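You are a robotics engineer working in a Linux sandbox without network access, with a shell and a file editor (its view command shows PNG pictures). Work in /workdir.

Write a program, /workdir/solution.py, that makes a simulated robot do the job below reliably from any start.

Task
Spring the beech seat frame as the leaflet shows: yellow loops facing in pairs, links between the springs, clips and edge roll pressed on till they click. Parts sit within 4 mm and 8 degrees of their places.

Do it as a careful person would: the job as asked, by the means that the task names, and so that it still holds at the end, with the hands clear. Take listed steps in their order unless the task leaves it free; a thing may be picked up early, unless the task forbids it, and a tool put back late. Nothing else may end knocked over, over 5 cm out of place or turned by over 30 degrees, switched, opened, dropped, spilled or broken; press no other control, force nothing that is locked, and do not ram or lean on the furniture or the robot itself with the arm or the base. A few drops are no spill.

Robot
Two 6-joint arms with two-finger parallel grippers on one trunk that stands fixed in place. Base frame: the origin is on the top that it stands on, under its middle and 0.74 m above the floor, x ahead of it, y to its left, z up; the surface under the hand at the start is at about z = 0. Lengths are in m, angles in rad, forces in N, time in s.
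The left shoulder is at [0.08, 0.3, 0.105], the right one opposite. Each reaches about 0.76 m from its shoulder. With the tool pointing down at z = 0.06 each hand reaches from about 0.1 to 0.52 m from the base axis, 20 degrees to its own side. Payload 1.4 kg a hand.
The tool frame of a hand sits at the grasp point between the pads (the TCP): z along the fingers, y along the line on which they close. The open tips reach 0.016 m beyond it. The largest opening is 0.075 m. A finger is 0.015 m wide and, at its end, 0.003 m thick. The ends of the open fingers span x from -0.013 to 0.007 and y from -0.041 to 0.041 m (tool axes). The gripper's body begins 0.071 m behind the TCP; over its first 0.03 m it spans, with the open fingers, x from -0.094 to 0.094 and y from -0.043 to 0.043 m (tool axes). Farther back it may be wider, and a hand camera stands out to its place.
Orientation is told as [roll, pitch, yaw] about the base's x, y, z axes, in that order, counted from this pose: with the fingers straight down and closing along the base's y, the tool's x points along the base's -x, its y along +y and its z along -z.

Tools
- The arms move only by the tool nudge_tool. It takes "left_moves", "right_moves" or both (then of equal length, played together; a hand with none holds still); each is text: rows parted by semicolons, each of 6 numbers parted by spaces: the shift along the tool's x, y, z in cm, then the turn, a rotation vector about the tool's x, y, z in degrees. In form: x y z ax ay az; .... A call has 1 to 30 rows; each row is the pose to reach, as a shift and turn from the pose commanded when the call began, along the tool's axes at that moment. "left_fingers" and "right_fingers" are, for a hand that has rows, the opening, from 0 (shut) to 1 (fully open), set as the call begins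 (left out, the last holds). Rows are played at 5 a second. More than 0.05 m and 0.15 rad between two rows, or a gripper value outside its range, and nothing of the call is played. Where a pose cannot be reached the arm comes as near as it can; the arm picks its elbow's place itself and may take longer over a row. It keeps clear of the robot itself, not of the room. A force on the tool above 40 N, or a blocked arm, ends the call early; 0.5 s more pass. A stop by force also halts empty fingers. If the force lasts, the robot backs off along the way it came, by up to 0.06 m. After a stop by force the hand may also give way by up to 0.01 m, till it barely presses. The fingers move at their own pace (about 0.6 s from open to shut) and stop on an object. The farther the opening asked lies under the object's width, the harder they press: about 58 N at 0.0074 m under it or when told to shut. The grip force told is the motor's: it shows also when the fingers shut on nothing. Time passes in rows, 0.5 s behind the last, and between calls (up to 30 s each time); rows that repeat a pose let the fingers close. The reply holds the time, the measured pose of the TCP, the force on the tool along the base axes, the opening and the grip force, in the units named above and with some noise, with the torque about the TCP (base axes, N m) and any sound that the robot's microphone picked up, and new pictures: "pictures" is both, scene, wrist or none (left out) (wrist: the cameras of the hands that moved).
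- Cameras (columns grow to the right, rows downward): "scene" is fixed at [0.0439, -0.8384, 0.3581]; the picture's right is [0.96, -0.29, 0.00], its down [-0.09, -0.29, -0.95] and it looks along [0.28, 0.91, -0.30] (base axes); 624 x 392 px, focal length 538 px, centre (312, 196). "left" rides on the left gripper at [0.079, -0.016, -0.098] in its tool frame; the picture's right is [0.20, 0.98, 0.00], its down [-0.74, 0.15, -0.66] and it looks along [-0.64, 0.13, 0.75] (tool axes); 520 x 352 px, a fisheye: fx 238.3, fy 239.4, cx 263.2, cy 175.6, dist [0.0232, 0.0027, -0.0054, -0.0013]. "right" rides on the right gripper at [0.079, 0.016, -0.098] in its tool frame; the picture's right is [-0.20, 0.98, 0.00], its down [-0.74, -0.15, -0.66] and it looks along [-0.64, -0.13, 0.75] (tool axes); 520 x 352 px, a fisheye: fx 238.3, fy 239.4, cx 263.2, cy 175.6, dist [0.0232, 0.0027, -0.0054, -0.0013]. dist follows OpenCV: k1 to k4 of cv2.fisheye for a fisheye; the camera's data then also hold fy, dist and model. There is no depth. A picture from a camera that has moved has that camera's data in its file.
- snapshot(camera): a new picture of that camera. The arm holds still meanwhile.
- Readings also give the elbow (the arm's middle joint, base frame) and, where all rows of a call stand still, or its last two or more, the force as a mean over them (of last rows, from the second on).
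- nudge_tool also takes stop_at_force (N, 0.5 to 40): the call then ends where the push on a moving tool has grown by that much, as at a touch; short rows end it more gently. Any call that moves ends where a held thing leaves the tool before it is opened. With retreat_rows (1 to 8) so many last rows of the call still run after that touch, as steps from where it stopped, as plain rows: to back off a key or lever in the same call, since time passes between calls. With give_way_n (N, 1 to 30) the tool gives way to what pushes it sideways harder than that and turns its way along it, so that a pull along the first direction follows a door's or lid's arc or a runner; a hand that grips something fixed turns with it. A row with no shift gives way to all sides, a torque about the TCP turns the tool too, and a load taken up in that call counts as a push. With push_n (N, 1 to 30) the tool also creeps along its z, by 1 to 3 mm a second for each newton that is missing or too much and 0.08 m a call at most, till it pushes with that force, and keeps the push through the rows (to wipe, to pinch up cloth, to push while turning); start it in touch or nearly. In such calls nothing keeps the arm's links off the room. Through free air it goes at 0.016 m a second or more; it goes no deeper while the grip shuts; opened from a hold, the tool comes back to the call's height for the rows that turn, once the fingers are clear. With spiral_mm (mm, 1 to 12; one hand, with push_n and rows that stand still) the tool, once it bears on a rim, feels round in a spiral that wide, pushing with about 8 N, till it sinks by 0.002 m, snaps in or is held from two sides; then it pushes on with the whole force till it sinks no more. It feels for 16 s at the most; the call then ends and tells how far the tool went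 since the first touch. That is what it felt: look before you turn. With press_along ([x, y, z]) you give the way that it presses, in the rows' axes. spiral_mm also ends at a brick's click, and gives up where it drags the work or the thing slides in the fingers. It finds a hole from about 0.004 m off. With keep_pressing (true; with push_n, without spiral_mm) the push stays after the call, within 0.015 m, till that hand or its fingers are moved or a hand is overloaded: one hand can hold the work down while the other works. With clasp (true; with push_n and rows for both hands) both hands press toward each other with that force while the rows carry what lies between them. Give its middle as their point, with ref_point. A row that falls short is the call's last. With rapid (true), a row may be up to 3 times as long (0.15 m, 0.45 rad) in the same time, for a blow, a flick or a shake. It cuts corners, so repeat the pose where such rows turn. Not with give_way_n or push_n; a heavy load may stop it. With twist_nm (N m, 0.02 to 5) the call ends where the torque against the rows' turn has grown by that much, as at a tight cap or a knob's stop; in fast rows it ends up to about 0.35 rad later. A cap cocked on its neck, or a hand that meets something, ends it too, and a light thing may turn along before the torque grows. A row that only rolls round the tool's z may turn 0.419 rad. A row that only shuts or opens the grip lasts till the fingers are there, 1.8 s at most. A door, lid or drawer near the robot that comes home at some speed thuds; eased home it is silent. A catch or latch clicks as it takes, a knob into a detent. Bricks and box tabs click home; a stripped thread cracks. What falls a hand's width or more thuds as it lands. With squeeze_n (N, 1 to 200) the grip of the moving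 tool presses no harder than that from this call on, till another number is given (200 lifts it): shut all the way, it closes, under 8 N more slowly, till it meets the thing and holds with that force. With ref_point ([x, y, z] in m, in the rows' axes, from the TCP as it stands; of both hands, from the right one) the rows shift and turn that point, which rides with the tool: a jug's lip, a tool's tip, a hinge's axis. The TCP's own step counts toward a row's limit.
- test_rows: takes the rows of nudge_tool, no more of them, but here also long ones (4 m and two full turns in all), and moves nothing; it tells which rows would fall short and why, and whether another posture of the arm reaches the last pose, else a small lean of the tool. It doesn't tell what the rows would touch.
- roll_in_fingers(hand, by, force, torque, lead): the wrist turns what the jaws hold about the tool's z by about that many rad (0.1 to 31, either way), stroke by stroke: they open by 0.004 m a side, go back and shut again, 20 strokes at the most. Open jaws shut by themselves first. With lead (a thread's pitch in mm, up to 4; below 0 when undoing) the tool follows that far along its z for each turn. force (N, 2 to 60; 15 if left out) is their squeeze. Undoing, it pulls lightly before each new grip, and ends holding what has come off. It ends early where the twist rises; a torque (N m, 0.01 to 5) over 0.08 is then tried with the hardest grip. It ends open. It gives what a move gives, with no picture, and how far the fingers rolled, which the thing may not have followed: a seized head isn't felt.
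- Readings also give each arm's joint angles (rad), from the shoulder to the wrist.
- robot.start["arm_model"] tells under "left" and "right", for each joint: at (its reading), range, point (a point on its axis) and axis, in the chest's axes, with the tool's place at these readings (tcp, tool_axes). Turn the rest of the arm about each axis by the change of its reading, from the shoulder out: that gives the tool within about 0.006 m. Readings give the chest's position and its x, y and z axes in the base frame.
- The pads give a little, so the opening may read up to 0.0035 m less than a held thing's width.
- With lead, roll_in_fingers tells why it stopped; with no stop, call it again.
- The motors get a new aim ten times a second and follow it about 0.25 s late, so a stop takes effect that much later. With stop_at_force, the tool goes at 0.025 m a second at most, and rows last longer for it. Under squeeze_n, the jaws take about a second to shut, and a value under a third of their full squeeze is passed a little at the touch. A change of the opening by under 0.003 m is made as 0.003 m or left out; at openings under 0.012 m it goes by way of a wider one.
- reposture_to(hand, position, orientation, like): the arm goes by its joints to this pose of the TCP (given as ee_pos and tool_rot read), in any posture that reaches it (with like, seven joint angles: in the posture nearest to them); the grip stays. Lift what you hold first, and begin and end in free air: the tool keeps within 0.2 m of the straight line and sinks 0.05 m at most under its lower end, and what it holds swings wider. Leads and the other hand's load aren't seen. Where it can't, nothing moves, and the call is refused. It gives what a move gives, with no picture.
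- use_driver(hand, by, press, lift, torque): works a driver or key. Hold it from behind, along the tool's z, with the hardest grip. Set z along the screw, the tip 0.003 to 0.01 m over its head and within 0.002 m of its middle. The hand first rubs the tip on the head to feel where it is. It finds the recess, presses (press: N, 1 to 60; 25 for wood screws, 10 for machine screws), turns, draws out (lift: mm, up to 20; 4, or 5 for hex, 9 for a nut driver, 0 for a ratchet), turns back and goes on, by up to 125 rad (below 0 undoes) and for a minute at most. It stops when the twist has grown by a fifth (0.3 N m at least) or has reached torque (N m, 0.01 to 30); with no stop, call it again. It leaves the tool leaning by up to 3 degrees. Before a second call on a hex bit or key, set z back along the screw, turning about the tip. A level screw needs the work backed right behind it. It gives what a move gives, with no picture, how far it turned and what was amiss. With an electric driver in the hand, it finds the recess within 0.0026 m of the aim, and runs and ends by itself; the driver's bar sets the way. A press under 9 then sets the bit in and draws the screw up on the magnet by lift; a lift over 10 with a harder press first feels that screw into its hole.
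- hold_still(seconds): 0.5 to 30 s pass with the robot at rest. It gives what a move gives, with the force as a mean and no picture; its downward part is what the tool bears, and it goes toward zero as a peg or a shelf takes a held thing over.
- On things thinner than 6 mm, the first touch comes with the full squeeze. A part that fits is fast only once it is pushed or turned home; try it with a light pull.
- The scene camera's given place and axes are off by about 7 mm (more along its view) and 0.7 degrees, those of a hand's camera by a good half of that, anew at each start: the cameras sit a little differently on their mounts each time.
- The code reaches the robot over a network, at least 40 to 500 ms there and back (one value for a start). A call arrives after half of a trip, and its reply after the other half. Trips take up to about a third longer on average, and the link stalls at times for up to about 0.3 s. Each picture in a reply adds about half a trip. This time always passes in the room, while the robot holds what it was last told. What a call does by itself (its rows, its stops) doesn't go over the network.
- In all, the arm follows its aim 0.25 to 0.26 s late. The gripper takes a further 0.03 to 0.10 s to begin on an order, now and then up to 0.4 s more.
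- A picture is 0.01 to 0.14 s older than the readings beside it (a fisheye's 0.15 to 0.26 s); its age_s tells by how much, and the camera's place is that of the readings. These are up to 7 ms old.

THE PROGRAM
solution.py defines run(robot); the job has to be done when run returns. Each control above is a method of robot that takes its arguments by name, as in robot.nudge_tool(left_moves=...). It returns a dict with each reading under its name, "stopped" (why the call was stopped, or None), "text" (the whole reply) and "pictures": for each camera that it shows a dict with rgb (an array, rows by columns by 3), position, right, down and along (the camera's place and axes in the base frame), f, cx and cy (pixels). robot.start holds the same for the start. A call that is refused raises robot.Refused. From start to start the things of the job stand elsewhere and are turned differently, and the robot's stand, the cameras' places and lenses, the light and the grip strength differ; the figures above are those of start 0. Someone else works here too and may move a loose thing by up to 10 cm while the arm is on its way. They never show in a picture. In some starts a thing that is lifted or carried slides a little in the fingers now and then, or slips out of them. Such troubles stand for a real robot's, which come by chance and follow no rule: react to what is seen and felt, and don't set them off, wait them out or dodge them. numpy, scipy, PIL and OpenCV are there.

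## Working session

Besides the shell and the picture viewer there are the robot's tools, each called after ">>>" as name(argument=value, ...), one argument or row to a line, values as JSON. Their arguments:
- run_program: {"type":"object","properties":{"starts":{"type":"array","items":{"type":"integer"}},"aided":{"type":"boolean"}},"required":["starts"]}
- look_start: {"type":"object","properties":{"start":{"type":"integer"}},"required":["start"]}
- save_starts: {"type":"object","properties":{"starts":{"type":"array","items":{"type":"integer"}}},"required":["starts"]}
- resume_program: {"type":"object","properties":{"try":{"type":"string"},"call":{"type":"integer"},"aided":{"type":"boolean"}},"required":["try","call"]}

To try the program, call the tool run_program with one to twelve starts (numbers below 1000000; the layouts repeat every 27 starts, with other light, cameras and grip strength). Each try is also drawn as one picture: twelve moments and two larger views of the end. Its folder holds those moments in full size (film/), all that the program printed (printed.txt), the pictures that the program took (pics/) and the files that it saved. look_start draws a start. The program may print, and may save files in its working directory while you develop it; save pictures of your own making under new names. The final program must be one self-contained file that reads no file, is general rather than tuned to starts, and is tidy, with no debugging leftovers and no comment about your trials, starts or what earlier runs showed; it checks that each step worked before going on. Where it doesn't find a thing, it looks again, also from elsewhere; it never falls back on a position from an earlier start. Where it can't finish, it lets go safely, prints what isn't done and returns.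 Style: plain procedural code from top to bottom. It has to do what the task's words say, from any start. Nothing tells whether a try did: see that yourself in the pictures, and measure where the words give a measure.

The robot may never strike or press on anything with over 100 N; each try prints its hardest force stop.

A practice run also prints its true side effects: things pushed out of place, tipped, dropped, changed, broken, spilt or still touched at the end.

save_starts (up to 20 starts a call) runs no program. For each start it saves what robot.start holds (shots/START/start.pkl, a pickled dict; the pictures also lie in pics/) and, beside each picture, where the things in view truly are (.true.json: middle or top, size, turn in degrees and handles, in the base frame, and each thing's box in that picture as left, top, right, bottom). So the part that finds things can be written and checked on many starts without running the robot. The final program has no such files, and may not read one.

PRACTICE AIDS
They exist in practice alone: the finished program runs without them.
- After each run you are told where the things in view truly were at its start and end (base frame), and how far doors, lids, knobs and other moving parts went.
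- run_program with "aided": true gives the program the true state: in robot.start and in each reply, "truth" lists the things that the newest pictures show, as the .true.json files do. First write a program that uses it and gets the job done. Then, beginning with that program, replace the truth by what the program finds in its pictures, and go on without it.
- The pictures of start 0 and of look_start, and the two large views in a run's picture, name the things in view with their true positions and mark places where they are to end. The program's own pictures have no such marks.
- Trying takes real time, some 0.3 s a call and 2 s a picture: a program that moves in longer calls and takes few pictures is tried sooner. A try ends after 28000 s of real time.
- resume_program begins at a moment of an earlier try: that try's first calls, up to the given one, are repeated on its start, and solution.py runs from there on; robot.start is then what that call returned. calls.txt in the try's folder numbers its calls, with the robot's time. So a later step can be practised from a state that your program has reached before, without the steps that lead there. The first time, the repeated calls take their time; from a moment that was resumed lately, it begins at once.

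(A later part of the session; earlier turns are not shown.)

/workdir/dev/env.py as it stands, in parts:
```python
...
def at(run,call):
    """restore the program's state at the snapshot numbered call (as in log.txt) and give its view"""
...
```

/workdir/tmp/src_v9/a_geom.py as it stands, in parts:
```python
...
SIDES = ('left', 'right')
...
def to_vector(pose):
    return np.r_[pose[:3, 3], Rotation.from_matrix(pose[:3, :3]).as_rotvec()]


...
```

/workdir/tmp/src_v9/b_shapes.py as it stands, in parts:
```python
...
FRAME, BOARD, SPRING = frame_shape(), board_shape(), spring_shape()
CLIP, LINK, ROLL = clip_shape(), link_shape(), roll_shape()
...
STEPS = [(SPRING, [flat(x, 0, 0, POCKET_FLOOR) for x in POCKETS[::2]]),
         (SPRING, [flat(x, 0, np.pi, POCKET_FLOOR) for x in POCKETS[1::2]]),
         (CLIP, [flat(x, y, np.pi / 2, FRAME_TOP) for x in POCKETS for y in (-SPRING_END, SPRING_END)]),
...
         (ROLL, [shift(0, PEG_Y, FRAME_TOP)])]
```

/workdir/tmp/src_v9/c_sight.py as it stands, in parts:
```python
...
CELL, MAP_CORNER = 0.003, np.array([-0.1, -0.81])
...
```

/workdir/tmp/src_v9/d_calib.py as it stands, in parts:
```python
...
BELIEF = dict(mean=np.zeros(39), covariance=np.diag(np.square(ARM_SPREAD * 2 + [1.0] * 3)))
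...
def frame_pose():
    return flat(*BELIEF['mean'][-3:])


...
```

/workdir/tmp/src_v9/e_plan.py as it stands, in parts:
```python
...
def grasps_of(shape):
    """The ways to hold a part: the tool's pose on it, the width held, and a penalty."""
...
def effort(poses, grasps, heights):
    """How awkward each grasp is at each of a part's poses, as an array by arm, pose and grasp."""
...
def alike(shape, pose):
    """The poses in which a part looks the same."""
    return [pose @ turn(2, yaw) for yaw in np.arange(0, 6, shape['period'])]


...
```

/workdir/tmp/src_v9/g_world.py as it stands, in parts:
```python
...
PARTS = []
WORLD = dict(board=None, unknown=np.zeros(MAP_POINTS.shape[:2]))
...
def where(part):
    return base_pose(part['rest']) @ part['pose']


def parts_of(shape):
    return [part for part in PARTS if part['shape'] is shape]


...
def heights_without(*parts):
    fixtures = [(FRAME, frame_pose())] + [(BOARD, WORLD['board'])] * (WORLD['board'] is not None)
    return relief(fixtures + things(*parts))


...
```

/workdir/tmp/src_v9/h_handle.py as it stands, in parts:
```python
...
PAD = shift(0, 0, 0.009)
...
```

View /workdir/runs/037_start90/film.png

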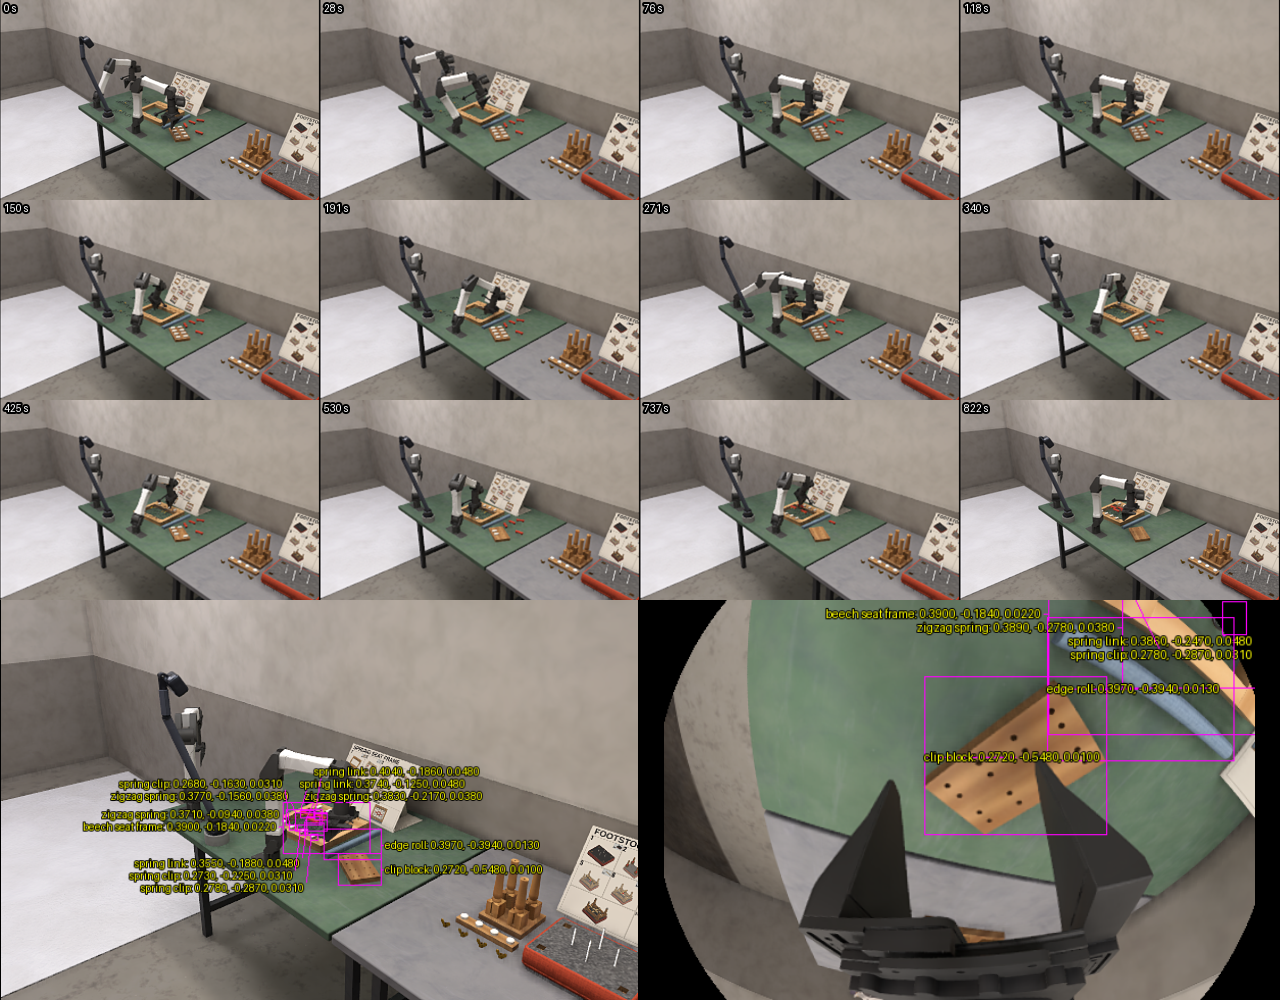

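```bash
cd /workdir && cat src/e_plan.py src/a_geom.py; cat dev/env.py
```

```text
# ---------------------------------------------------------------- choosing arm and grasp

HOVER, TIGHT, NEVER = 0.035, 0.008, 100.0
HAND = np.r_[border(0.096, 0.045, -0.068), border(0.104, 0.045, -0.1), border(0.04, 0.077, -0.06) - (0.032, 0, 0)]
TRUNK = [ring(0, 0, 0.6, 0.06)] + [piece + BASE[side] * (1, 1, 0) for side in SIDES for piece in
                                   (box(-0.04, 0.04, -0.102, 0.102, 0, 0.055), ring(0, 0, 0.17, 0.056), ring(0, 0, 0.6, 0.045))]


def opening_for(width, spare=0.014):
    return min(width + spare, 0.075)


def finger_points(width):
    """Points on the outer edges of both fingers."""
    levels = np.array([0.0158, 0.012, 0.006, 0, -0.01, -0.018, -0.025, -0.033, -0.04, -0.05])
    front, _, outer, back, heel = (np.interp(-levels, -FINGER[:, 0], column) for column in FINGER.T[1:])
    return np.concatenate([np.c_[x, side * (width / 2 + y), levels] for side in (-1, 1) for x, y in ((front, outer), (back, heel))])


def grasps_of(shape):
    """The ways to hold a part: the tool's pose on it, the width held, and a penalty."""
    grasps, own = [], relief([(shape, shift(0.4))])
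    for place, width, penalty in shape['grips']:
        for half in (0, np.pi):
            for lean in np.radians(np.arange(-40, 46, 5)):
                tool = place @ turn(2, half) @ turn(1, -lean) @ TOOL_DOWN @ shift(0.001, 0, -0.009)
                tool[2, 3] += shape['tips'] - apply(tool, finger_points(width))[:, 2].min()
                if (clearance(own, shift(0.4) @ tool, HAND) > -0.005
                        and clearance(own, shift(0.4) @ tool, finger_points(opening_for(width) + 0.004)) > 0):
                    grasps.append(dict(tool=tool, width=width, penalty=penalty + (lean / 0.6) ** 2))
    return grasps


def to_cells(points):
    return (points[..., :2] - MAP_CORNER) / CELL


def solids(shape):
    return shape['pieces'] if 'pieces' in shape else [shape['line'][k:k + 5] + WIRE * UP for k in range(0, 196, 4)]


def footprint(shape, spare):
    """Points that cover the underside of a shape and a little more."""
    corners = np.concatenate(solids(shape))
    size, lowest = np.abs(corners[:, :2]).max(0) + spare, corners[:, 2].min()
    return np.concatenate([border(*size * scale, lowest, 60) for scale in (1, 0.6, 0.2)])


def relief(placed):
    """Height map of these shapes at their poses and of the robot's trunk."""
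    heights = np.zeros(MAP_POINTS.shape[:2], np.float32)
    pieces = [apply(pose, corners) for shape, pose in placed for corners in solids(shape)]
    for corners in sorted(pieces + TRUNK, key=lambda corners: corners[:, 2].max()):
        cv2.fillConvexPoly(heights, cv2.convexHull(np.round(to_cells(corners)).astype(np.int32)), corners[:, 2].max())
    return cv2.dilate(heights, np.ones((3, 3), np.uint8))


def height_under(heights, points):
    cells = np.clip(np.round(to_cells(points)).astype(int), 0, np.array(heights.shape[::-1]) - 1)
    return heights[cells[..., 1], cells[..., 0]]


def clearance(heights, poses, points):
    """For each pose, the least height of its points over a map."""
    points = points @ poses[..., :3, :3].swapaxes(-1, -2) + poses[..., None, :3, 3]
    return (points[..., 2] - height_under(heights, points)).min(-1)


def effort(poses, grasps, heights):
    """How awkward each grasp is at each of a part's poses, as an array by arm, pose and grasp."""
    costs = np.zeros((2, len(poses), len(grasps)))
    for k, grasp in enumerate(grasps):
        tools = np.array(poses) @ grasp['tool']
        hand = np.r_[HAND, finger_points(opening_for(grasp['width']))]
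        body, fingers = clearance(heights, tools, HAND), clearance(heights, tools, finger_points(opening_for(grasp['width'], TIGHT)))
        costs[:, :, k] = (grasp['penalty'] + NEVER * (np.minimum(body, fingers) < 0.001) + ramp(body, 0.012, 0)
                          + 4 * (clearance(heights, tools, hand) < 0.001)
                          + 3 * ramp(clearance(WORLD['unknown'], tools, hand), 0, -0.03))
        for arm, side in enumerate(SIDES):
            spare = np.minimum(margin(side, tools), margin(side, shift(z=HOVER) @ tools) + 0.03)
            costs[arm, :, k] += NEVER * (spare < 0.07) + ramp(spare, 0.3, 0.07)
    return costs


def alike(shape, pose):
    """The poses in which a part looks the same."""
    return [pose @ turn(2, yaw) for yaw in np.arange(0, 6, shape['period'])]


def free_places(shape, heights):
    """Poses on the bare table where a part could be set down."""
    poses = np.array([flat(*place) for place in RANDOM.uniform((0.1, -0.7, -np.pi), (0.55, 0.7, np.pi), (4000, 3))])
    return poses[clearance(np.maximum(heights, WORLD['unknown']), poses, footprint(shape, 0.02) * (1, 1, 0)) >= 0][:400]
"""Springs a beech seat frame: zigzag springs, clips, links and the edge roll, in the leaflet's order.

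The hand cameras survey the table, and the frame serves as a gauge for the arms' errors. Every part is looked at from close by
before it is taken, and together with its seat before it is let go. Clips and the roll are pressed till they are heard to click.
"""
from itertools import islice, product

import cv2
import numpy as np
from scipy.optimize import linear_sum_assignment
from scipy.spatial.transform import Rotation

# ---------------------------------------------------------------- poses

SIDES = ('left', 'right')
UP = np.array([0.0, 0.0, 1.0])


def shift(x=0.0, y=0.0, z=0.0):
    pose = np.eye(4)
    pose[:3, 3] = x, y, z
    return pose


def turn(axis, angle):
    """Rotation about axis 0, 1 or 2."""
    pose = np.eye(4)
    i, j = (axis + 1) % 3, (axis + 2) % 3
    pose[i, i] = pose[j, j] = np.cos(angle)
    pose[j, i] = np.sin(angle)
    pose[i, j] = -pose[j, i]
    return pose


def flat(x, y, yaw, z=0.0):
    return shift(x, y, z) @ turn(2, yaw)


def inv(pose):
    out = np.eye(4)
    out[:3, :3] = pose[:3, :3].T
    out[:3, 3] = -pose[:3, :3].T @ pose[:3, 3]
    return out


def from_vector(v):
    """Pose from a shift and a rotation vector."""
    pose = shift(*v[:3])
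    pose[:3, :3] = cv2.Rodrigues(np.array(v[3:], float))[0]
    return pose


def to_vector(pose):
    return np.r_[pose[:3, 3], Rotation.from_matrix(pose[:3, :3]).as_rotvec()]


def apply(pose, points):
    return points @ pose[:3, :3].T + pose[:3, 3]


def yaw_of(pose):
    return np.arctan2(pose[1, 0], pose[0, 0])


def wrap(angle, period=2 * np.pi):
    return (angle + period / 2) % period - period / 2


def length(v):
    return np.linalg.norm(v, axis=-1)


def unit(v):
    return v / np.maximum(length(v), 1e-12)[..., None]


# ---------------------------------------------------------------- arm kinematics

MIRROR = {'left': -1, 'right': 1}
BASE = {'left': np.array([0.06, 0.3, 0.105]), 'right': np.array([0.06, -0.3, 0.105])}
JOINT_LOW = np.array([-2.583, -1.536, 0.035, -1.536, 0.035, -2.059])
JOINT_HIGH = np.array([3.019, 2.059, 3.054, 1.536, 3.107, 2.059])
UPPER_ARM, FOREARM, ELBOW_BEND = 0.264, np.hypot(0.245, 0.06), np.arctan2(0.06, 0.245)
WRIST_TO_TCP = np.array([0.044, 0.0, 0.166])
TOOL_DOWN = np.diag([-1.0, 1.0, -1.0, 1.0])


def chain(side, q):
    """Point and axis of each joint, and the pose of the TCP."""
    m = MIRROR[side]
    steps = ((BASE[side], 2, m, q[0]), ((0.02, 0, 0), 1, 1, q[1]), ((0, 0, UPPER_ARM), 1, 1, q[2]),
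             ((-0.06, 0, 0.245), 1, 1, q[3]), ((0, 0, 0.074), 0, m, q[4] - np.pi / 2), ((0, 0, 0), 2, m, q[5]))
    pose, points, axes = np.eye(4), [], []
    for offset, axis, sign, angle in steps:
        pose = pose @ shift(*offset) @ turn(axis, sign * angle)
        points.append(pose[:3, 3])
        axes.append(sign * pose[:3, axis])
    return np.array(points), np.array(axes), pose @ shift(*WRIST_TO_TCP)


def forward(side, q):
    return chain(side, q)[2]


def jacobian(side, q):
    points, axes, tcp = chain(side, q)
    return np.c_[np.cross(axes, tcp[:3, 3] - points), axes].T


def inverse(side, tcp):
    """Joint angles for one TCP pose or a stack of them; the elbow comes out straight where the arm is too short."""
    m = MIRROR[side]
    x, y, z = np.moveaxis(tcp[..., :3, 3] - tcp[..., :3, :3] @ WRIST_TO_TCP - BASE[side], -1, 0)
    heading = np.arctan2(y, x)
    cos, sin = np.cos(heading)[..., None], np.sin(heading)[..., None]
    radial, across = cos * tcp[..., 0, :3] + sin * tcp[..., 1, :3], cos * tcp[..., 1, :3] - sin * tcp[..., 0, :3]
    pitch = np.arctan2(radial[..., 2], tcp[..., 2, 2]) % (2 * np.pi)
    out, up = np.hypot(x, y) - 0.02 - 0.074 * np.sin(pitch), z - 0.074 * np.cos(pitch)
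    bend = np.arccos(np.clip((out ** 2 + up ** 2 - UPPER_ARM ** 2 - FOREARM ** 2) / (2 * UPPER_ARM * FOREARM), -1, 1))
    shoulder = np.arctan2(out, up) - np.arctan2(FOREARM * np.sin(bend), UPPER_ARM + FOREARM * np.cos(bend))
    elbow = bend + ELBOW_BEND
    return np.stack([m * heading, shoulder, elbow, pitch - shoulder - elbow,
                     np.pi / 2 - m * np.arcsin(np.clip(across[..., 2], -1, 1)),
                     m * np.arctan2(across[..., 0], across[..., 1])], axis=-1)
import sys,glob,pickle,os,time
sys.path.insert(0,'/workdir/dev'); sys.path.insert(0,'/workdir/tmp')
for _f in sorted(glob.glob('/workdir/src/*.py')): exec(compile(open(_f).read(),_f,'exec'))
from mont import mont
import runs
np.set_printoptions(precision=2,suppress=True,linewidth=200)
def read_pose(r,side):
    pose=shift(*r[side+'_ee_pos']); pose[:3,:3]=Rotation.from_euler('xyz',r[side+'_tool_rot']).as_matrix(); return pose@TOOL_DOWN
def old(run):
    out={}
    for n,c,r,l in pickle.load(open(f'/workdir/runs/{run}/log.pkl','rb')):
        if c!='both': out[n]=dict(r['pictures'][c],side=c,reading=l,truth=r.get('truth'))
    return out
def draw(view,items,crop=(0,0,520,352),s=2,edges=True,gamma=1):
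    im=(view['rgb'][crop[1]:crop[3],crop[0]:crop[2],::-1]/255)**gamma*255
    im=cv2.resize(im.astype(np.uint8),None,fx=s,fy=s,interpolation=cv2.INTER_CUBIC)
    for it in items:
        shape,pose=it[:2]; clear=clear_pixels(view,it[2] if len(it)>2 else ())
        P,px,n,c=edge_model(view,shape,pose,clear,True)
        if len(P)<3: continue
        o,w=find_edges(view,px,n,c,2,clear)
        for p,oo,ww in zip(px,o,w):
            u,v=np.round((p-crop[:2]+.5)*s-.5).astype(int)
            col=(0,255,0) if ww>0.3 and abs(oo)<0.5 else (0,255,255) if ww>0.3 and abs(oo)<1 else (255,0,255) if ww>0.3 else (0,0,255)
            if 0<=u<im.shape[1]-1 and 0<=v<im.shape[0]-1: im[v:v+1+(s>1.4),u:u+1+(s>1.4)]=col
    return im
def mount_of(p,width=0.075):
    M=inv(read_pose(p['reading'],p['side']))@camera_pose(p); v=make_view(p,M); v['blind']=blank(v); v['blind'][245:]=1
    X=fit([v],finger_shape(width),np.eye(4),[.004]*3+[.004]*3,reaches=(16,12,9,6,4,3,2,2),about=M)['pose']; return inv(X)@M
def start_pic(st,h): return dict(st['pictures'][h],side=h,reading=st)
def tview(p,M,T=None):
    T=read_pose(p['reading'],p['side']) if T is None else T
    v=make_view(p,T@M); v['tool']=T; v['blind']=blind_spot(v,T,p['reading'][p['side']+'_grip_width']); return v
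def shapefit(make,x,items,sig,reaches=(4,3,2,2,2,2),spread=[.004]*3+[.05]*3):
    """items: [view,pose,covers]; x in mm"""
    from scipy.spatial import cKDTree
    x=np.array(x,float); n=len(x)
    def res(v,X,x,E):
        P,px,nn,c=edge_model(v,make(x*1e-3),X,np.ones((352,520),np.uint8),True); i=cKDTree(px).query(E)[1]; return ((E-px[i])*nn[i]).sum(1)
    for reach in reaches:
        N=n+6*len(items); H=np.eye(N)*1e-9; g=np.zeros(N); R=[]
        for k,(v,X,cov) in enumerate(items):
            cl=clear_pixels(v,cov); P,px,nn,c=edge_model(v,make(x*1e-3),X,cl,True); o,w=find_edges(v,px,nn,c,reach,cl); E=(px+nn*o[:,None])[w>0.4]
            sl=slice(n+6*k,n+6*k+6); H[sl,sl]+=np.diag(1/np.array(spread)**2)
            if len(E)<10: continue
            r=res(v,X,x,E); J=np.zeros((len(r),N)); R.append(r)
            for j in range(n): d=np.eye(n)[j]*0.3; J[:,j]=(res(v,X,x+d,E)-res(v,X,x-d,E))/0.6
            for j in range(6): d=np.eye(6)[j]*(3e-4 if j<3 else 5e-3); J[:,n+6*k+j]=(res(v,X@from_vector(d),x,E)-res(v,X@from_vector(-d),x,E))/2/d[j]
            w=1/(1+(r/(reach/4))**2); H+=J.T*w@J; g-=J.T*w@r
        H[:n,:n]+=np.diag(1/np.array(sig,float)**2); d=np.linalg.solve(H,g); x=x+d[:n]
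        for k,it in enumerate(items): it[1]=it[1]@from_vector(d[n+6*k:n+6*k+6])
    print('fit',x,'+-',np.sqrt(np.diag(np.linalg.inv(H))[:n]),'res',np.median(np.abs(np.concatenate(R)))); return x
def recentre(v,X,mid,colour,rad=45):
    c=project(v,apply(X,np.array(mid))); yy,xx=np.indices((352,520))
    for _ in range(4):
        m=(v['colours'][colour]>0.6)&(np.hypot(xx-c[0],yy-c[1])<rad)&(v['blind']==0); c=np.array([xx[m].mean(),yy[m].mean()])
    import cam
    d=v['camera'][:3,:3]@cam.ray_c(dict(f=v['focal'][0],fy=v['focal'][1],cx=v['centre'][0],cy=v['centre'][1],dist=v['dist']),c)
    p=apply(X,np.array(mid)); e=v['camera'][:3,3]; return shift(*(e+d*length(p-e)-p))@X

def log(*a): print(*a)
def setup(st):
    for h in SIDES:
        p=start_pic(st,h); p=p if 'rgb' in p else runs.pic(p)
        ARMS[h]['nominal']=inv(read_pose(st,h))@camera_pose(p); ARMS[h]['mount']=mount_of(p)
def cview(p):
    h=p['side']; v=make_view(p,None); v.update(side=h,q=inverse(h,camera_pose(p)@inv(ARMS[h]['nominal']))); aim(v)
    v['blind']=blind_spot(v,v['tool'],p['reading'][h+'_grip_width']); return v
SH={S['name']:S for S in(SPRING,CLIP,LINK,ROLL)}
_R={}
def at(run,call):
    """restore the program's state at the snapshot numbered call (as in log.txt) and give its view"""
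    if run not in _R: _R[run]=runs.load(run)
    s,C,D=_R[run]; i,(B,A,P,b)=[x for x in D['views'] if x[0]<=call][-1]
    import copy; B,A,P=copy.deepcopy((B,A,P))
    BELIEF.update(B); WORLD.update(board=b,unknown=D['unknown']); PARTS[:]=[dict(p,shape=SH[p['shape']]) for p in P]
    for h in SIDES: ARMS[h].update(A[h])
    side=C[i-1][1]['camera']; p=runs.pic(C[i-1][2]['pictures'][side])
    class R:
        def snapshot(s,camera): return dict(pictures={side:p})
    SESSION['robot']=R(); v=look(side); v['call']=i; return v
def label(im,t): cv2.putText(im,str(t),(5,18),0,0.6,(0,255,255),1); return im
```

```bash
cd /workdir && cat src/b_shapes.py; cat dev/rec.py
```

```text
# ---------------------------------------------------------------- shapes (m)

WIRE = 0.002
FRAME_TOP, POCKET_FLOOR, BOARD_TOP = 0.032, 0.0275, 0.020
POCKETS = (-0.093, -0.031, 0.031, 0.093)
SPRING_END, PEG_X, PEG_Y = 0.11025, 0.110, -0.146


def box(x0, x1, y0, y1, z0, z1):
    return np.array([(x, y, z) for x in (x0, x1) for y in (y0, y1) for z in (z0, z1)])


def ring(x, y, z, radius):
    angles = np.arange(20) * np.pi / 10
    return np.c_[x + radius * np.cos(angles), y + radius * np.sin(angles), np.full(20, z)]


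def rounded_box(x, y, z0, z1, radius):
    ball = np.concatenate([ring(0, 0, radius * np.sin(a), radius * np.cos(a))[::2] for a in np.linspace(-1.5, 1.5, 7)])
    core = box(radius - x, x - radius, radius - y, y - radius, z0 + radius, z1 - radius)
    return (core[:, None] + ball).reshape(-1, 3)


def border(x, y, z, count=24, middle=0.0):
    """Points round a rectangle of half sizes x and y."""
    corners = np.array([(-x, -y), (x, -y), (x, y), (-x, y), (-x, -y)]) + (0, middle)
    arc = np.r_[0, np.cumsum(length(np.diff(corners, axis=0)))]
    stops = (np.arange(count) + 0.5) * arc[-1] / count
    return np.c_[np.interp(stops, arc, corners[:, 0]), np.interp(stops, arc, corners[:, 1]), np.full(count, z)]


# A shape is made of convex 'pieces' or of a bent 'line', and may bear 'details' of other colours. Its 'marks' tell which colour
# shows where, and 'period' is the turn after which it looks the same. It is first noticed by the colour at its 'key' point,
# as a patch of at least 'area', whose middle lies about 'scatter' from that point.
# 'grips' lists the hand's level pose on it, the width held and a penalty; 'tips' is how low the fingers reach on it.
# 'entry' is how far it sinks into its seat from the first touch.

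def frame_shape():
    """Origin on the table in the middle of the opening, x along the pocket rails, the pegs at -y."""
    pieces = [box(s * 0.132, s * 0.160, -0.160, 0.140, 0, FRAME_TOP) for s in (-1, 1)]
    lands = np.r_[-0.16, np.add.outer(POCKETS, (-0.0235, 0.0235)).ravel(), 0.16].reshape(-1, 2)
    holes = []
    for s, outer in ((-1, 0.160), (1, 0.140)):
        pieces += [box(-0.16, 0.16, s * 0.09, s * outer, 0, POCKET_FLOOR),
                   box(-0.16, 0.16, s * 0.1138, s * outer, 0, FRAME_TOP)]
        pieces += [box(x0, x1, s * 0.09, s * 0.115, 0.02, FRAME_TOP) for x0, x1 in lands]
        holes += [(ring(x, s * (SPRING_END + y), z, 0.0032), 'hole')
                  for x in POCKETS for y, z in ((-0.01, POCKET_FLOOR), (0.01, FRAME_TOP))]
    pieces += [np.r_[ring(x, PEG_Y, FRAME_TOP, 0.004), ring(x, PEG_Y, 0.043, 0.004)] for x in (-PEG_X, PEG_X)]
    marks = dict(wood=np.r_[border(0.152, 0.142, FRAME_TOP, 32, -0.01), border(0.14, 0.098, 0.03, 32)],
                 table=np.r_[border(0.18, 0.17, 0.016, 32, -0.01), border(0.112, 0.07, 0.016)])
    return dict(name='frame', colour='wood', pieces=pieces, details=holes, marks=marks, period=2 * np.pi,
                key=('wood', (0, 0, FRAME_TOP)), area=0.006, scatter=0.07, tips=0.014,
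                grips=[(flat(x, y, np.pi / 2), 0.028, 10 * abs(y + 0.01)) for x in (-0.146, 0.146) for y in (-0.055, -0.01, 0.035)])


def board_shape():
    """The board that holds the clips: origin on the table under its middle, y along it."""
    marks = dict(wood=np.r_[border(0.05, 0.084, BOARD_TOP), border(0.002, 0.08, BOARD_TOP, 8)],
                 table=border(0.069, 0.104, 0.01))
    return dict(name='board', colour='wood', pieces=[box(-0.055, 0.055, -0.09, 0.09, 0, BOARD_TOP)], marks=marks,
                period=np.pi, key=('wood', (0, 0, BOARD_TOP)), area=0.003, scatter=0.03)


def spring_shape():
    """Origin under its middle, y along it, the yellow loop at +x."""
    pitch, radius, arm = 0.0245, 0.01225, 0.0076
    angles = np.linspace(-np.pi / 2, np.pi / 2, 14)
    line = [(-0.018, -SPRING_END)]
    for loop in range(-4, 5):
        side = 1 - 2 * (loop % 2)
        line += [(side * (arm + radius * np.cos(a)), loop * pitch + radius * np.sin(a)) for a in angles]
    line = np.array(line + [(-0.018, SPRING_END)])
    arc = np.r_[0, np.cumsum(length(np.diff(line, axis=0)))]
    x, y = (np.interp(np.linspace(0, arc[-1], 200), arc, column) for column in line.T)
    line = np.c_[x, y, np.interp(np.abs(y), (0.041, 0.049, 0.0735, 0.086), (0.0186, 0.0168, 0.0059, WIRE))]
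    marks = dict(wire=line[::3], yellow=line[96:104], table=line[::11] * (-1, 1, 1) * (0.4, 1, 1))
    grips = [(shift(out * (1 - 2 * (loop % 2)), loop * pitch), 0.0285, abs(loop) + 300 * out)
             for loop in (0, -1, 1) for out in (0, 0.004)]
    return dict(name='spring', colour='wire', line=line, marks=marks, period=2 * np.pi,
                key=('yellow', (0.016, 0, 0.0186)), area=0.00003, scatter=0.002,
                count=4, grips=grips, tips=0.010, entry=0.0045, clicks=False)


def clip_shape():
    """Origin in the middle of its body's underside, x along it."""
    pins = [np.r_[ring(x, 0, 0.001, 0.0027), ring(x, 0, -0.011, 0.0027), ring(x, 0, -0.014, 0.0012)] for x in (-0.01, 0.01)]
    return dict(name='clip', colour='white', pieces=[rounded_box(0.016, 0.008, 0, 0.012, 0.0018)] + pins, period=np.pi,
                count=8, grips=[(shift(), 0.016, 0), (turn(2, np.pi / 2), 0.032, 0.3)], tips=0.003, entry=0.014, clicks=True)


def link_shape():
    """Origin under its middle, x along it."""
    feet = [np.r_[ring(x, 0, 0.01, 0.008), ring(x, 0, 0.003, 0.008), ring(x, 0, 0, 0.006)] for x in (-0.0226, 0.0226)]
    marks = dict(red=border(0.028, 0.005, 0.017, 16), table=border(0.042, 0.02, 0.01))
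    return dict(name='link', colour='red', pieces=[rounded_box(0.032, 0.009, 0.0088, 0.019, 0.002)] + feet, marks=marks,
                period=np.pi, key=('red', (0, 0, 0.015)), area=0.0004, scatter=0.008,
                count=4, grips=[(shift(), 0.018, 0), (turn(2, np.pi / 2), 0.064, 0.8)], tips=0.0105, entry=0.0088, clicks=False)


def roll_shape():
    """Origin in the middle of its underside, x along it."""
    arc = np.linspace(0, np.pi, 13)
    profile = [(-0.0124, 0), (0.0124, 0), *zip(0.0124 * np.cos(arc), 0.016 + 0.009 * np.sin(arc))]
    marks = dict(blue=np.r_[border(0.148, 0.006, 0.015), [(-0.15, 0, 0.015), (0.15, 0, 0.015)] * 3],
                 table=np.r_[border(0.17, 0.027, 0.012), [(-0.168, 0, 0.012), (0.168, 0, 0.012)] * 3])
    grips = [(shift(x), 0.025, 80 * abs(x)) for x in (0, -0.035, 0.035, -0.07, 0.07)]
    return dict(name='edge roll', colour='blue', pieces=[np.array([(x, y, z) for x in (-0.155, 0.155) for y, z in profile])],
                marks=marks, period=np.pi, key=('blue', (0, 0, 0.015)), area=0.0015, scatter=0.04,
                count=1, grips=grips, tips=0.005, entry=0.012, clicks=True)


def tumbled(shape, quarters, sunk=0.0):
    """What shows of a clip or link that has rolled about its length and rests on a level top; 'lie' is its pose there."""
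    pieces = [apply(turn(0, quarters * np.pi / 2), corners) for corners in shape['pieces']]
    offset = np.array([0, -pieces[0][:, 1].mean(), -np.concatenate(pieces)[:, 2].min() - sunk])
    return dict(colour=shape['colour'], pieces=[np.maximum(corners + offset, (-1, -1, 0)) for corners in pieces],
                lie=shift(*offset) @ turn(0, quarters * np.pi / 2), middle=pieces[0][:, 2].mean() + offset[2], sunk=sunk)


FINGER = 1e-3 * np.array([(15.8, 6.3, 0.2, 2.8, -3.6, 0.1), (4.6, 6.3, 0.2, 4.7, -14.2, 0.1), (-9.5, 6.3, 0.8, 7.2, -26.8, 0.7),
                          (-53.2, 6.3, 3.6, 25.2, -58.7, 2.8), (-64.0, 6.3, 4.5, 25.5, -63.0, 4.5)])
GRIPPER_BODY = dict(pieces=[box(-0.07, 0.007, -0.075, 0.075, -0.095, -0.0635)])


def finger_shape(width, sections=FINGER):
    """Both fingers in the tool's axes, from their three-cornered sections."""
    slices = [[np.array([(x, side * (width / 2 + y), z) for x, y in ((front, inner), (front, outer), (back, heel))])
               for z, front, inner, outer, back, heel in sections] for side in (-1, 1)]
    return dict(colour='dark', pieces=[np.r_[a, b] for finger in slices for a, b in zip(finger, finger[1:])])


FRAME, BOARD, SPRING = frame_shape(), board_shape(), spring_shape()
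CLIP, LINK, ROLL = clip_shape(), link_shape(), roll_shape()

CLIP['lies'] = [tumbled(CLIP, quarters) for quarters in range(3)] + [tumbled(CLIP, 0, 0.014)]
LINK['lies'] = [tumbled(LINK, quarters) for quarters in range(3)]

SLOTS = [shift(x, y, BOARD_TOP) for x in (-0.028, 0.028) for y in (-0.069, -0.023, 0.023, 0.069)]

# The leaflet's steps: which kind of part goes to which poses on the frame.
STEPS = [(SPRING, [flat(x, 0, 0, POCKET_FLOOR) for x in POCKETS[::2]]),
         (SPRING, [flat(x, 0, np.pi, POCKET_FLOOR) for x in POCKETS[1::2]]),
         (CLIP, [flat(x, y, np.pi / 2, FRAME_TOP) for x in POCKETS for y in (-SPRING_END, SPRING_END)]),
         (LINK, [shift(x, 0, 0.039) for x in (-0.062, 0.062)]),
         (LINK, [shift(0, y, 0.039) for y in (-0.0245, 0.0245)]),
         (ROLL, [shift(0, PEG_Y, FRAME_TOP)])]


# ---- dev recorder (never part of the final program)
import pickle as _pk, builtins as _bi, traceback as _tb, copy as _cp
_LOG = open('log.txt', 'w')
DUMP = dict(views=[])
def log(*a):
    with np.printoptions(precision=4, suppress=True, linewidth=200):
        _bi.print('[%d]' % len(_CALLS), *a, file=_LOG, flush=True)
_CALLS = []
def _strip(r):
    r = dict(r)
    r['pictures'] = {c: {k: v for k, v in p.items() if k != 'rgb'} for c, p in r.get('pictures', {}).items()}
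    return r
def _state():
    return _cp.deepcopy((BELIEF, ARMS_light(), [{k: v for k, v in dict(p, shape=p['shape']['name']).items() if k not in ('grasps', 'shunned')} for p in PARTS], WORLD['board']))
def ARMS_light(): return {s: {k: v for k, v in a.items() if k != 'held'} for s, a in ARMS.items()}
class _Rec:
    def __init__(s, robot):
        s._r = robot; s.start = robot.start; s.Refused = robot.Refused
    def __getattr__(s, name):
        def call(**kw):
            if name == 'snapshot': DUMP['views'].append((len(_CALLS) + 1, _state()))
            try:
                r = getattr(s._r, name)(**kw)
            except s._r.Refused as e:
                _CALLS.append((name, kw, {'refused': str(e)})); log('REFUSED', name, e); raise
            _CALLS.append((name, kw, _strip(r)))
            if name != 'snapshot':
                extra = [l for l in r['text'].split('\n') if not l.startswith(('time', 'left_', 'right_', 'chest', 'left joints', 'right joints'))]
                if extra or r.get('stopped'): log('TEXT', extra, r.get('stopped'))
            return r
        return call
_inner_run = run
def run(robot):
    rec = _Rec(robot)
    try:
        _inner_run(rec)
    except Exception:
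        log(_tb.format_exc()); _bi.print('CRASH', _tb.format_exc()[-600:])
    finally:
        DUMP['end'] = _state(); DUMP['unknown'] = WORLD['unknown']
        if 'cal' in DUMP: del DUMP['cal']
        _pk.dump((_strip(robot.start), _CALLS, DUMP), open('calls.pkl', 'wb'))
```

```bash
cd /workdir && cat src/d_calib.py; cat > tmp/x1.py <<'E'
exec(open('/workdir/dev/env.py').read())
run='037_start90'
v=at(run,331)
for p in PARTS:
    p['grasps']=grasps_of(p['shape']); p['shunned']=np.zeros((2,len(p['grasps'])))
roll=parts_of(ROLL)[0]
print('frame',to_vector(frame_pose())[[0,1,5]],'roll',to_vector(where(roll))[[0,1,5]])
print('offsets',BELIEF['mean'][:6],BELIEF['mean'][18:24])
H=heights_without(roll)
seat=STEPS[-1][1][0]
G=roll['grasps']
c=effort([where(roll)]+[frame_pose()@p for p in alike(ROLL,seat)],G,H)
for a in (0,1):
  print(SIDES[a])
  for k,g in enumerate(G):
    if c[a,1:,k].min()<100:
        print(k,(g['tool']@PAD)[:2,3].round(3),'lean %.0f'%np.degrees(np.arcsin(-g['tool'][2,0])),'xdir',np.sign(g['tool'][0,0]),c[a,:,k].round(1))
now=frame_pose(); grasps=grasps_of(FRAME)
c=effort([now],grasps,heights_without())
print(len(grasps))
for k,g in enumerate(grasps):
    if c[:,0,k].min()<200: print(k,(g['tool']@PAD)[:2,3].round(3),'lean %.0f'%np.degrees(np.arcsin(-g['tool'][2,0])),c[:,0,k].round(1))
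M=np.maximum(heights_without(),WORLD['unknown'])
im=cv2.applyColorMap(np.clip(M/0.1*255,0,255).astype(np.uint8),cv2.COLORMAP_JET)
print(im.shape,MAP_CORNER,CELL)
im=im[:im.shape[0]//2+40]
cv2.imwrite('/workdir/tmp/m.png',cv2.resize(im[::-1],None,fx=1.5,fy=1.5,interpolation=cv2.INTER_NEAREST))
E
python3 tmp/x1.py | head -90
```

```text
# ---------------------------------------------------------------- where the hands truly are

# One Kalman filter holds, for each arm, six joint offsets and the errors of its base and its tool,
# and then the frame's x, y and yaw.
ARM_ERRORS = {'left': slice(0, 18), 'right': slice(18, 36)}
ARM_SPREAD = [0.04] * 6 + [0.012] * 3 + [0.02] * 3 + [0.001] * 3 + [0.005] * 3
BELIEF = dict(mean=np.zeros(39), covariance=np.diag(np.square(ARM_SPREAD * 2 + [1.0] * 3)))
ARMS = {side: dict(sag=np.zeros(6)) for side in SIDES}


def arm_errors(side, mean):
    errors = mean[ARM_ERRORS[side]]
    return errors[:6], shift(*BASE[side]) @ from_vector(errors[6:12]) @ shift(*-BASE[side]), from_vector(errors[12:])


def true_tool(side, q, mean=None):
    """Pose of the TCP at these joint readings."""
    offsets, base, tool = arm_errors(side, BELIEF['mean'] if mean is None else mean)
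    return base @ forward(side, q + offsets) @ tool


def joints_for(side, tools):
    """Joint readings at which the TCP truly has these poses."""
    offsets, base, tool = arm_errors(side, BELIEF['mean'])
    return inverse(side, inv(base) @ tools @ inv(tool)) - offsets


def joint_range(side):
    """The readings between which the joints can move."""
    offsets = BELIEF['mean'][ARM_ERRORS[side]][:6]
    return JOINT_LOW + np.maximum(-offsets - 0.035, 0), JOINT_HIGH - np.maximum(offsets - 0.035, 0)


def margin(side, tools):
    """How far the arm stays from its joint stops and from a stretched elbow at these poses (rad)."""
    q, (low, high) = joints_for(side, tools), joint_range(side)
    return np.minimum(np.minimum(q - low, high - q).min(-1), q[..., 2] - ELBOW_BEND - 0.2)


def frame_pose():
    return flat(*BELIEF['mean'][-3:])


def doubt_frame(metres, radians):
    BELIEF['covariance'][-3:, -3:] += np.diag(np.square([metres, metres, radians]))


def doubt_arm(side):
    BELIEF['covariance'][ARM_ERRORS[side], ARM_ERRORS[side]] += np.diag(np.square(ARM_SPREAD)) * 0.01


def aim(view):
    """Give a view its camera's pose by the present belief."""
    view['tool'] = true_tool(view['side'], view['q'])
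    view['camera'] = view['tool'] @ ARMS[view['side']]['mount']
    return view


def learn(view, found):
    """Update the belief from a fit of the frame about the camera; False where it doesn't agree."""
    side, seen = view['side'], inv(view['camera']) @ found['pose']
    noise = found['covariance'] + np.diag(np.square([0.0005] * 3 + [0.002] * 3))
    prior, covariance = BELIEF['mean'], BELIEF['covariance']
    mean = prior
    for _ in range(3):
        misses = np.array([to_vector(seen @ inv(flat(*m[-3:])) @ true_tool(side, view['q'], m) @ ARMS[side]['mount'])
                           for m in np.r_[[mean], mean + 1e-5 * np.eye(39)]])
        slopes = (misses[1:] - misses[0]).T / 1e-5
        surprise, weights = slopes @ (mean - prior) - misses[0], np.linalg.inv(slopes @ covariance @ slopes.T + noise)
        gain = covariance @ slopes.T @ weights
        mean = prior + gain @ surprise
    log('learn', side, 'chi %.1f' % (surprise @ weights @ surprise), 'share %.2f' % found['share'], found['seen'])  # dev
    if surprise @ weights @ surprise > 45:
        return False
    BELIEF.update(mean=mean, covariance=covariance - gain @ slopes @ covariance)
    return True
frame [ 0.38 -0.19  1.66] roll [ 0.39 -0.4   0.04]
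offsets [-0.    0.04 -0.02  0.12 -0.01  0.02] [ 0.01  0.02 -0.01 -0.05  0.01  0.  ]
left
107 [-0.07  0.  ] lean 45 xdir -1.0 [213.2 108.3   8. ]
156 [ 0.07 -0.  ] lean 45 xdir 1.0 [213.2   8.  108.3]
right
178
20 [-0.15 -0.05] lean -0 [201.4 100.9]
21 [-0.15 -0.05] lean 5 [201.5 100.5]
22 [-0.15 -0.05] lean 10 [201.5 100.5]
23 [-0.15 -0.05] lean 15 [201.6 100.6]
24 [-0.15 -0.05] lean 20 [205.8 104.8]
25 [-0.15 -0.05] lean 25 [206. 105.]
26 [-0.15 -0.05] lean 30 [206.9 105.9]
27 [-0.15 -0.05] lean 35 [207.5 106.5]
48 [-0.15 -0.01] lean -10 [201.1 101. ]
49 [-0.15 -0.01] lean -5 [201.  100.5]
50 [-0.15 -0.01] lean -0 [201. 100.]
51 [-0.15 -0.01] lean 5 [201. 100.]
52 [-0.15 -0.01] lean 10 [201.1 100.1]
53 [-0.15 -0.01] lean 15 [201.2 100.2]
54 [-0.15 -0.01] lean 20 [201.3 100.3]
55 [-0.15 -0.01] lean 25 [201.5 100.5]
56 [-0.15 -0.01] lean 30 [202.5 101.5]
57 [-0.15 -0.01] lean 35 [207. 106.]
76 [-0.15  0.04] lean -15 [201.6 101.6]
77 [-0.15  0.04] lean -10 [201.5 101. ]
78 [-0.15  0.04] lean -5 [201.5 100.5]
79 [-0.15  0.04] lean -0 [201.4 100.4]
80 [-0.15  0.04] lean 5 [201.5 100.5]
81 [-0.15  0.04] lean 10 [201.5 100.5]
82 [-0.15  0.04] lean 15 [201.6 100.6]
83 [-0.15  0.04] lean 20 [201.8 100.8]
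84 [-0.15  0.04] lean 25 [202. 101.]
85 [-0.15  0.04] lean 30 [202.2 101.2]
86 [-0.15  0.04] lean 35 [202.9 101.9]
87 [-0.15  0.04] lean 40 [203.3 102.3]
88 [-0.15  0.04] lean 45 [208.2 107.2]
110 [ 0.15 -0.05] lean 5 [201.5 101.3]
111 [ 0.15 -0.05] lean 10 [101.2 100.6]
112 [ 0.15 -0.05] lean 15 [100.7 100.6]
113 [ 0.15 -0.05] lean 20 [100.8 100.8]
114 [ 0.15 -0.05] lean 25 [101. 101.]
115 [ 0.15 -0.05] lean 30 [106. 106.]
116 [ 0.15 -0.05] lean 35 [106.5 106.5]
139 [ 0.15 -0.01] lean -0 [201.  100.6]
140 [ 0.15 -0.01] lean 5 [100.5 100.1]
141 [ 0.15 -0.01] lean 10 [100.1 100.1]
142 [ 0.15 -0.01] lean 15 [100.2 100.2]
143 [ 0.15 -0.01] lean 20 [100.3 100.3]
144 [ 0.15 -0.01] lean 25 [100.5 100.5]
145 [ 0.15 -0.01] lean 30 [101.3 101.3]
146 [ 0.15 -0.01] lean 35 [106. 106.]
147 [0.15 0.03] lean -30 [106.7 207.1]
148 [0.15 0.03] lean -25 [101.9 202.2]
149 [0.15 0.03] lean -20 [101.6 201.8]
150 [0.15 0.03] lean -15 [101.6 201.6]
167 [0.15 0.04] lean -5 [101.3 101.1]
168 [0.15 0.04] lean -0 [100.8 100.6]
169 [0.15 0.04] lean 5 [100.5 100.5]
170 [0.15 0.04] lean 10 [100.5 100.5]
171 [0.15 0.04] lean 15 [100.6 100.6]
172 [0.15 0.04] lean 20 [100.8 100.8]
173 [0.15 0.04] lean 25 [101. 101.]
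174 [0.15 0.04] lean 30 [101.2 101.2]
175 [0.15 0.04] lean 35 [101.7 101.7]
176 [0.15 0.04] lean 40 [102.7 102.7]
177 [0.15 0.04] lean 45 [107.2 107.2]
(540, 300, 3) [-0.1  -0.81] 0.003
```

```bash
cd /workdir && cat dev/runs.py; sed -n 1,50p dev/fake.py; ls runs | awk -F_ '{print $1}' | uniq -c | tail -20; du -sh runs; df -h . | tail -1
```

```text
import glob,pickle,re,os,cv2,numpy as np
def folder(run):
    g=sorted(glob.glob('/workdir/runs/%s*'%run)); return g[0]
def load(run):
    """start reply, calls [(name,kw,reply)], dump; each picture dict gets 'file'"""
    d=folder(run); s,C,D=pickle.load(open(d+'/calls.pkl','rb'))
    files={c:[f for f in sorted(glob.glob(d+'/pics/*_%s.png'%c),key=lambda f:int(os.path.basename(f).split('_')[0]))] for c in('left','right','scene')}
    need={c:sum(c in r.get('pictures',{}) for n,k,r in C) for c in files}
    for c,p in s['pictures'].items(): p['file']=files[c][0] if files[c] else None
    k={c:len(files[c])-need[c] for c in files}
    for n,kw,r in C:
        for c,p in r.get('pictures',{}).items(): p['file']=files[c][k[c]]; k[c]+=1
    return s,C,D
def pic(p): return dict(p,rgb=cv2.imread(p['file'])[...,::-1].copy())
def named(run):
    s,C,D=load(run); out={}
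    for l in open(folder(run)+'/log.txt'):
        m=re.match(r'\[(\d+)\] SNAP (\S+) (\S+)',l)
        if m:
            i=int(m[1])-1; last=next(C[j][2] for j in range(i,-1,-1) if 'left_ee_pos' in C[j][2])
            out[m[2]]=dict(C[i][2]['pictures'][m[3]],side=m[3],reading=last,truth=C[i][2].get('truth'))
    return out
# offline stand-in: python3 dev/fake.py LAYOUT [events]; events like move:frame:12 (at pick n), drop:3, slip:5
import os,sys,pickle,runpy,time,numpy as np,cv2
from scipy.spatial.transform import Rotation as Ro
lay=int(sys.argv[1]); EV=[e.split(':') for e in sys.argv[2:]]
d='/tmp/fake/%d'%lay; os.makedirs(d,exist_ok=True); os.chdir(d)
g=runpy.run_path('/workdir/solution.py')['run'].__globals__; globals().update({k:v for k,v in g.items() if not k.startswith('_') and k!='run'})
L=pickle.load(open('/workdir/dev/layouts.pkl','rb'))[lay]; rng=np.random.default_rng(lay)
B=L['clips'][0]@shift(0.028,-0.069,-0.02)
W=dict(frame=L['frame'],board=B,table=np.eye(4))
P=[dict(shape=S,pose=X,on='table') for S,l in((SPRING,L['springs']),(LINK,L['links']),(ROLL,L['roll'])) for X in l]+[dict(shape=CLIP,pose=x,on='board') for x in SLOTS]
COL=dict(wood=(215,180,135),white=(200,205,205),red=(190,60,45),blue=(90,125,165),dark=(45,45,45),hole=(40,30,20))
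def at(p): return W[p['on']]@p['pose']
def _margin(q): return np.minimum(np.minimum(q - JOINT_LOW, JOINT_HIGH - q).min(-1), q[..., 2] - ELBOW_BEND - 0.2)
class R:
    Refused=KeyError
    def __init__(s):
        st=pickle.load(open(f'/workdir/shots/{lay}/start.pkl','rb')); s.st=st; s.w={}; s.cmd={}; s.M={}; s.t=0; s.picks=0; s.n=0; s.pics=0
        for h in SIDES: W[h]=s.cmd[h]=read_pose(st,h); s.w[h]=0.075; s.M[h]=inv(W[h])@camera_pose(st['pictures'][h])
        s.start=dict(s.reply(),pictures={h:s.pic(h) for h in SIDES})
    def pic(s,h):
        s.pics+=1; p=s.st['pictures'][h]; C=W[h]@s.M[h]; im=np.zeros((704,1040,3),np.uint8); im[:]=(88,110,92)
        v=dict(camera=C,dist=np.array(p['dist']),focal=2*np.array([p['f'],p['fy']]),centre=2*np.array([p['cx'],p['cy']])+.5)
        def poly(c,col):
            if ((c-C[:3,3])@C[:3,2]).max()<0.01: return
            cv2.fillPoly(im,[np.round((project(v,rim(v,c,3)[0]))*16).astype(np.int32)],col,shift=4)
        def show(S,X):
            for c in S.get('pieces',()): poly(apply(X,c),COL[S['colour']])
            for c,k in S.get('details',()): poly(apply(X,c),COL[k])
            if 'line' in S:
                l=apply(X,S['line']); px=np.round(project(v,l)*16).astype(int); z=length(l-C[:3,3])
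                for i in range(199):
                    if (l[i]-C[:3,3])@C[:3,2]>0.02: cv2.line(im,tuple(px[i]),tuple(px[i+1]),(225,190,50) if 94<=i<105 else (62,65,70),max(1,int(.004*v['focal'][0]/z[i])),shift=4)
        show(FRAME,W['frame']); show(BOARD,W['board'])
        for q in sorted(P,key=lambda q:at(q)[2,3]-0.01*length(at(q)[:3,3]-C[:3,3])):
            show(bulk(q['shape']) if q['on'] in('frame','board') else q['shape'],at(q))
        show(finger_shape(s.w[h]),W[h])
        im=cv2.GaussianBlur(cv2.resize(im,(520,352),interpolation=cv2.INTER_AREA),(0,0),.7)
        im=np.clip(im+rng.normal(size=im.shape)*2,0,255).astype(np.uint8)
        if os.environ.get('PICS'): cv2.imwrite('%03d.png'%s.n,im[...,::-1])
        return dict(p,rgb=im,position=C[:3,3],right=C[:3,0],down=C[:3,1],along=C[:3,2])
    def reply(s,heard=None,stopped=None):
        r=dict(stopped=stopped,text='time'+('\nheard: '+heard if heard else ''),pictures={},time=s.t); s.n+=1
        if heard: r['heard']=heard
        for h in SIDES:
            r.update({h+'_ee_pos':W[h][:3,3],h+'_tool_rot':Ro.from_matrix((W[h]@TOOL_DOWN)[:3,:3]).as_euler('xyz'),h+'_grip_width':s.w[h],h+'_grip_force':0,h+'_joint angles':[0]*7,h+'_force':[0,0,0]})
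        return r
    def snapshot(s,camera): s.n+=1; return dict(pictures={camera:s.pic(camera)},text='')
    def reposture_to(s,hand,position,orientation,like=None):
        X=shift(*position); X[:3,:3]=Ro.from_euler('xyz',orientation).as_matrix(); W[hand]=s.cmd[hand]=X@TOOL_DOWN; return s.reply()
    def test_rows(s,**k): return s.reply()
      4 018
      4 019
      4 020
      3 021
      1 022
     12 023
     12 024
     12 025
      1 026
     12 027
     12 028
     12 029
      4 030
      8 031
      8 032
     12 033
      1 034
      1 035
      1 036
     12 037
5.9G	runs
/dev/vda        252G  7.6G   74G  10% /
```

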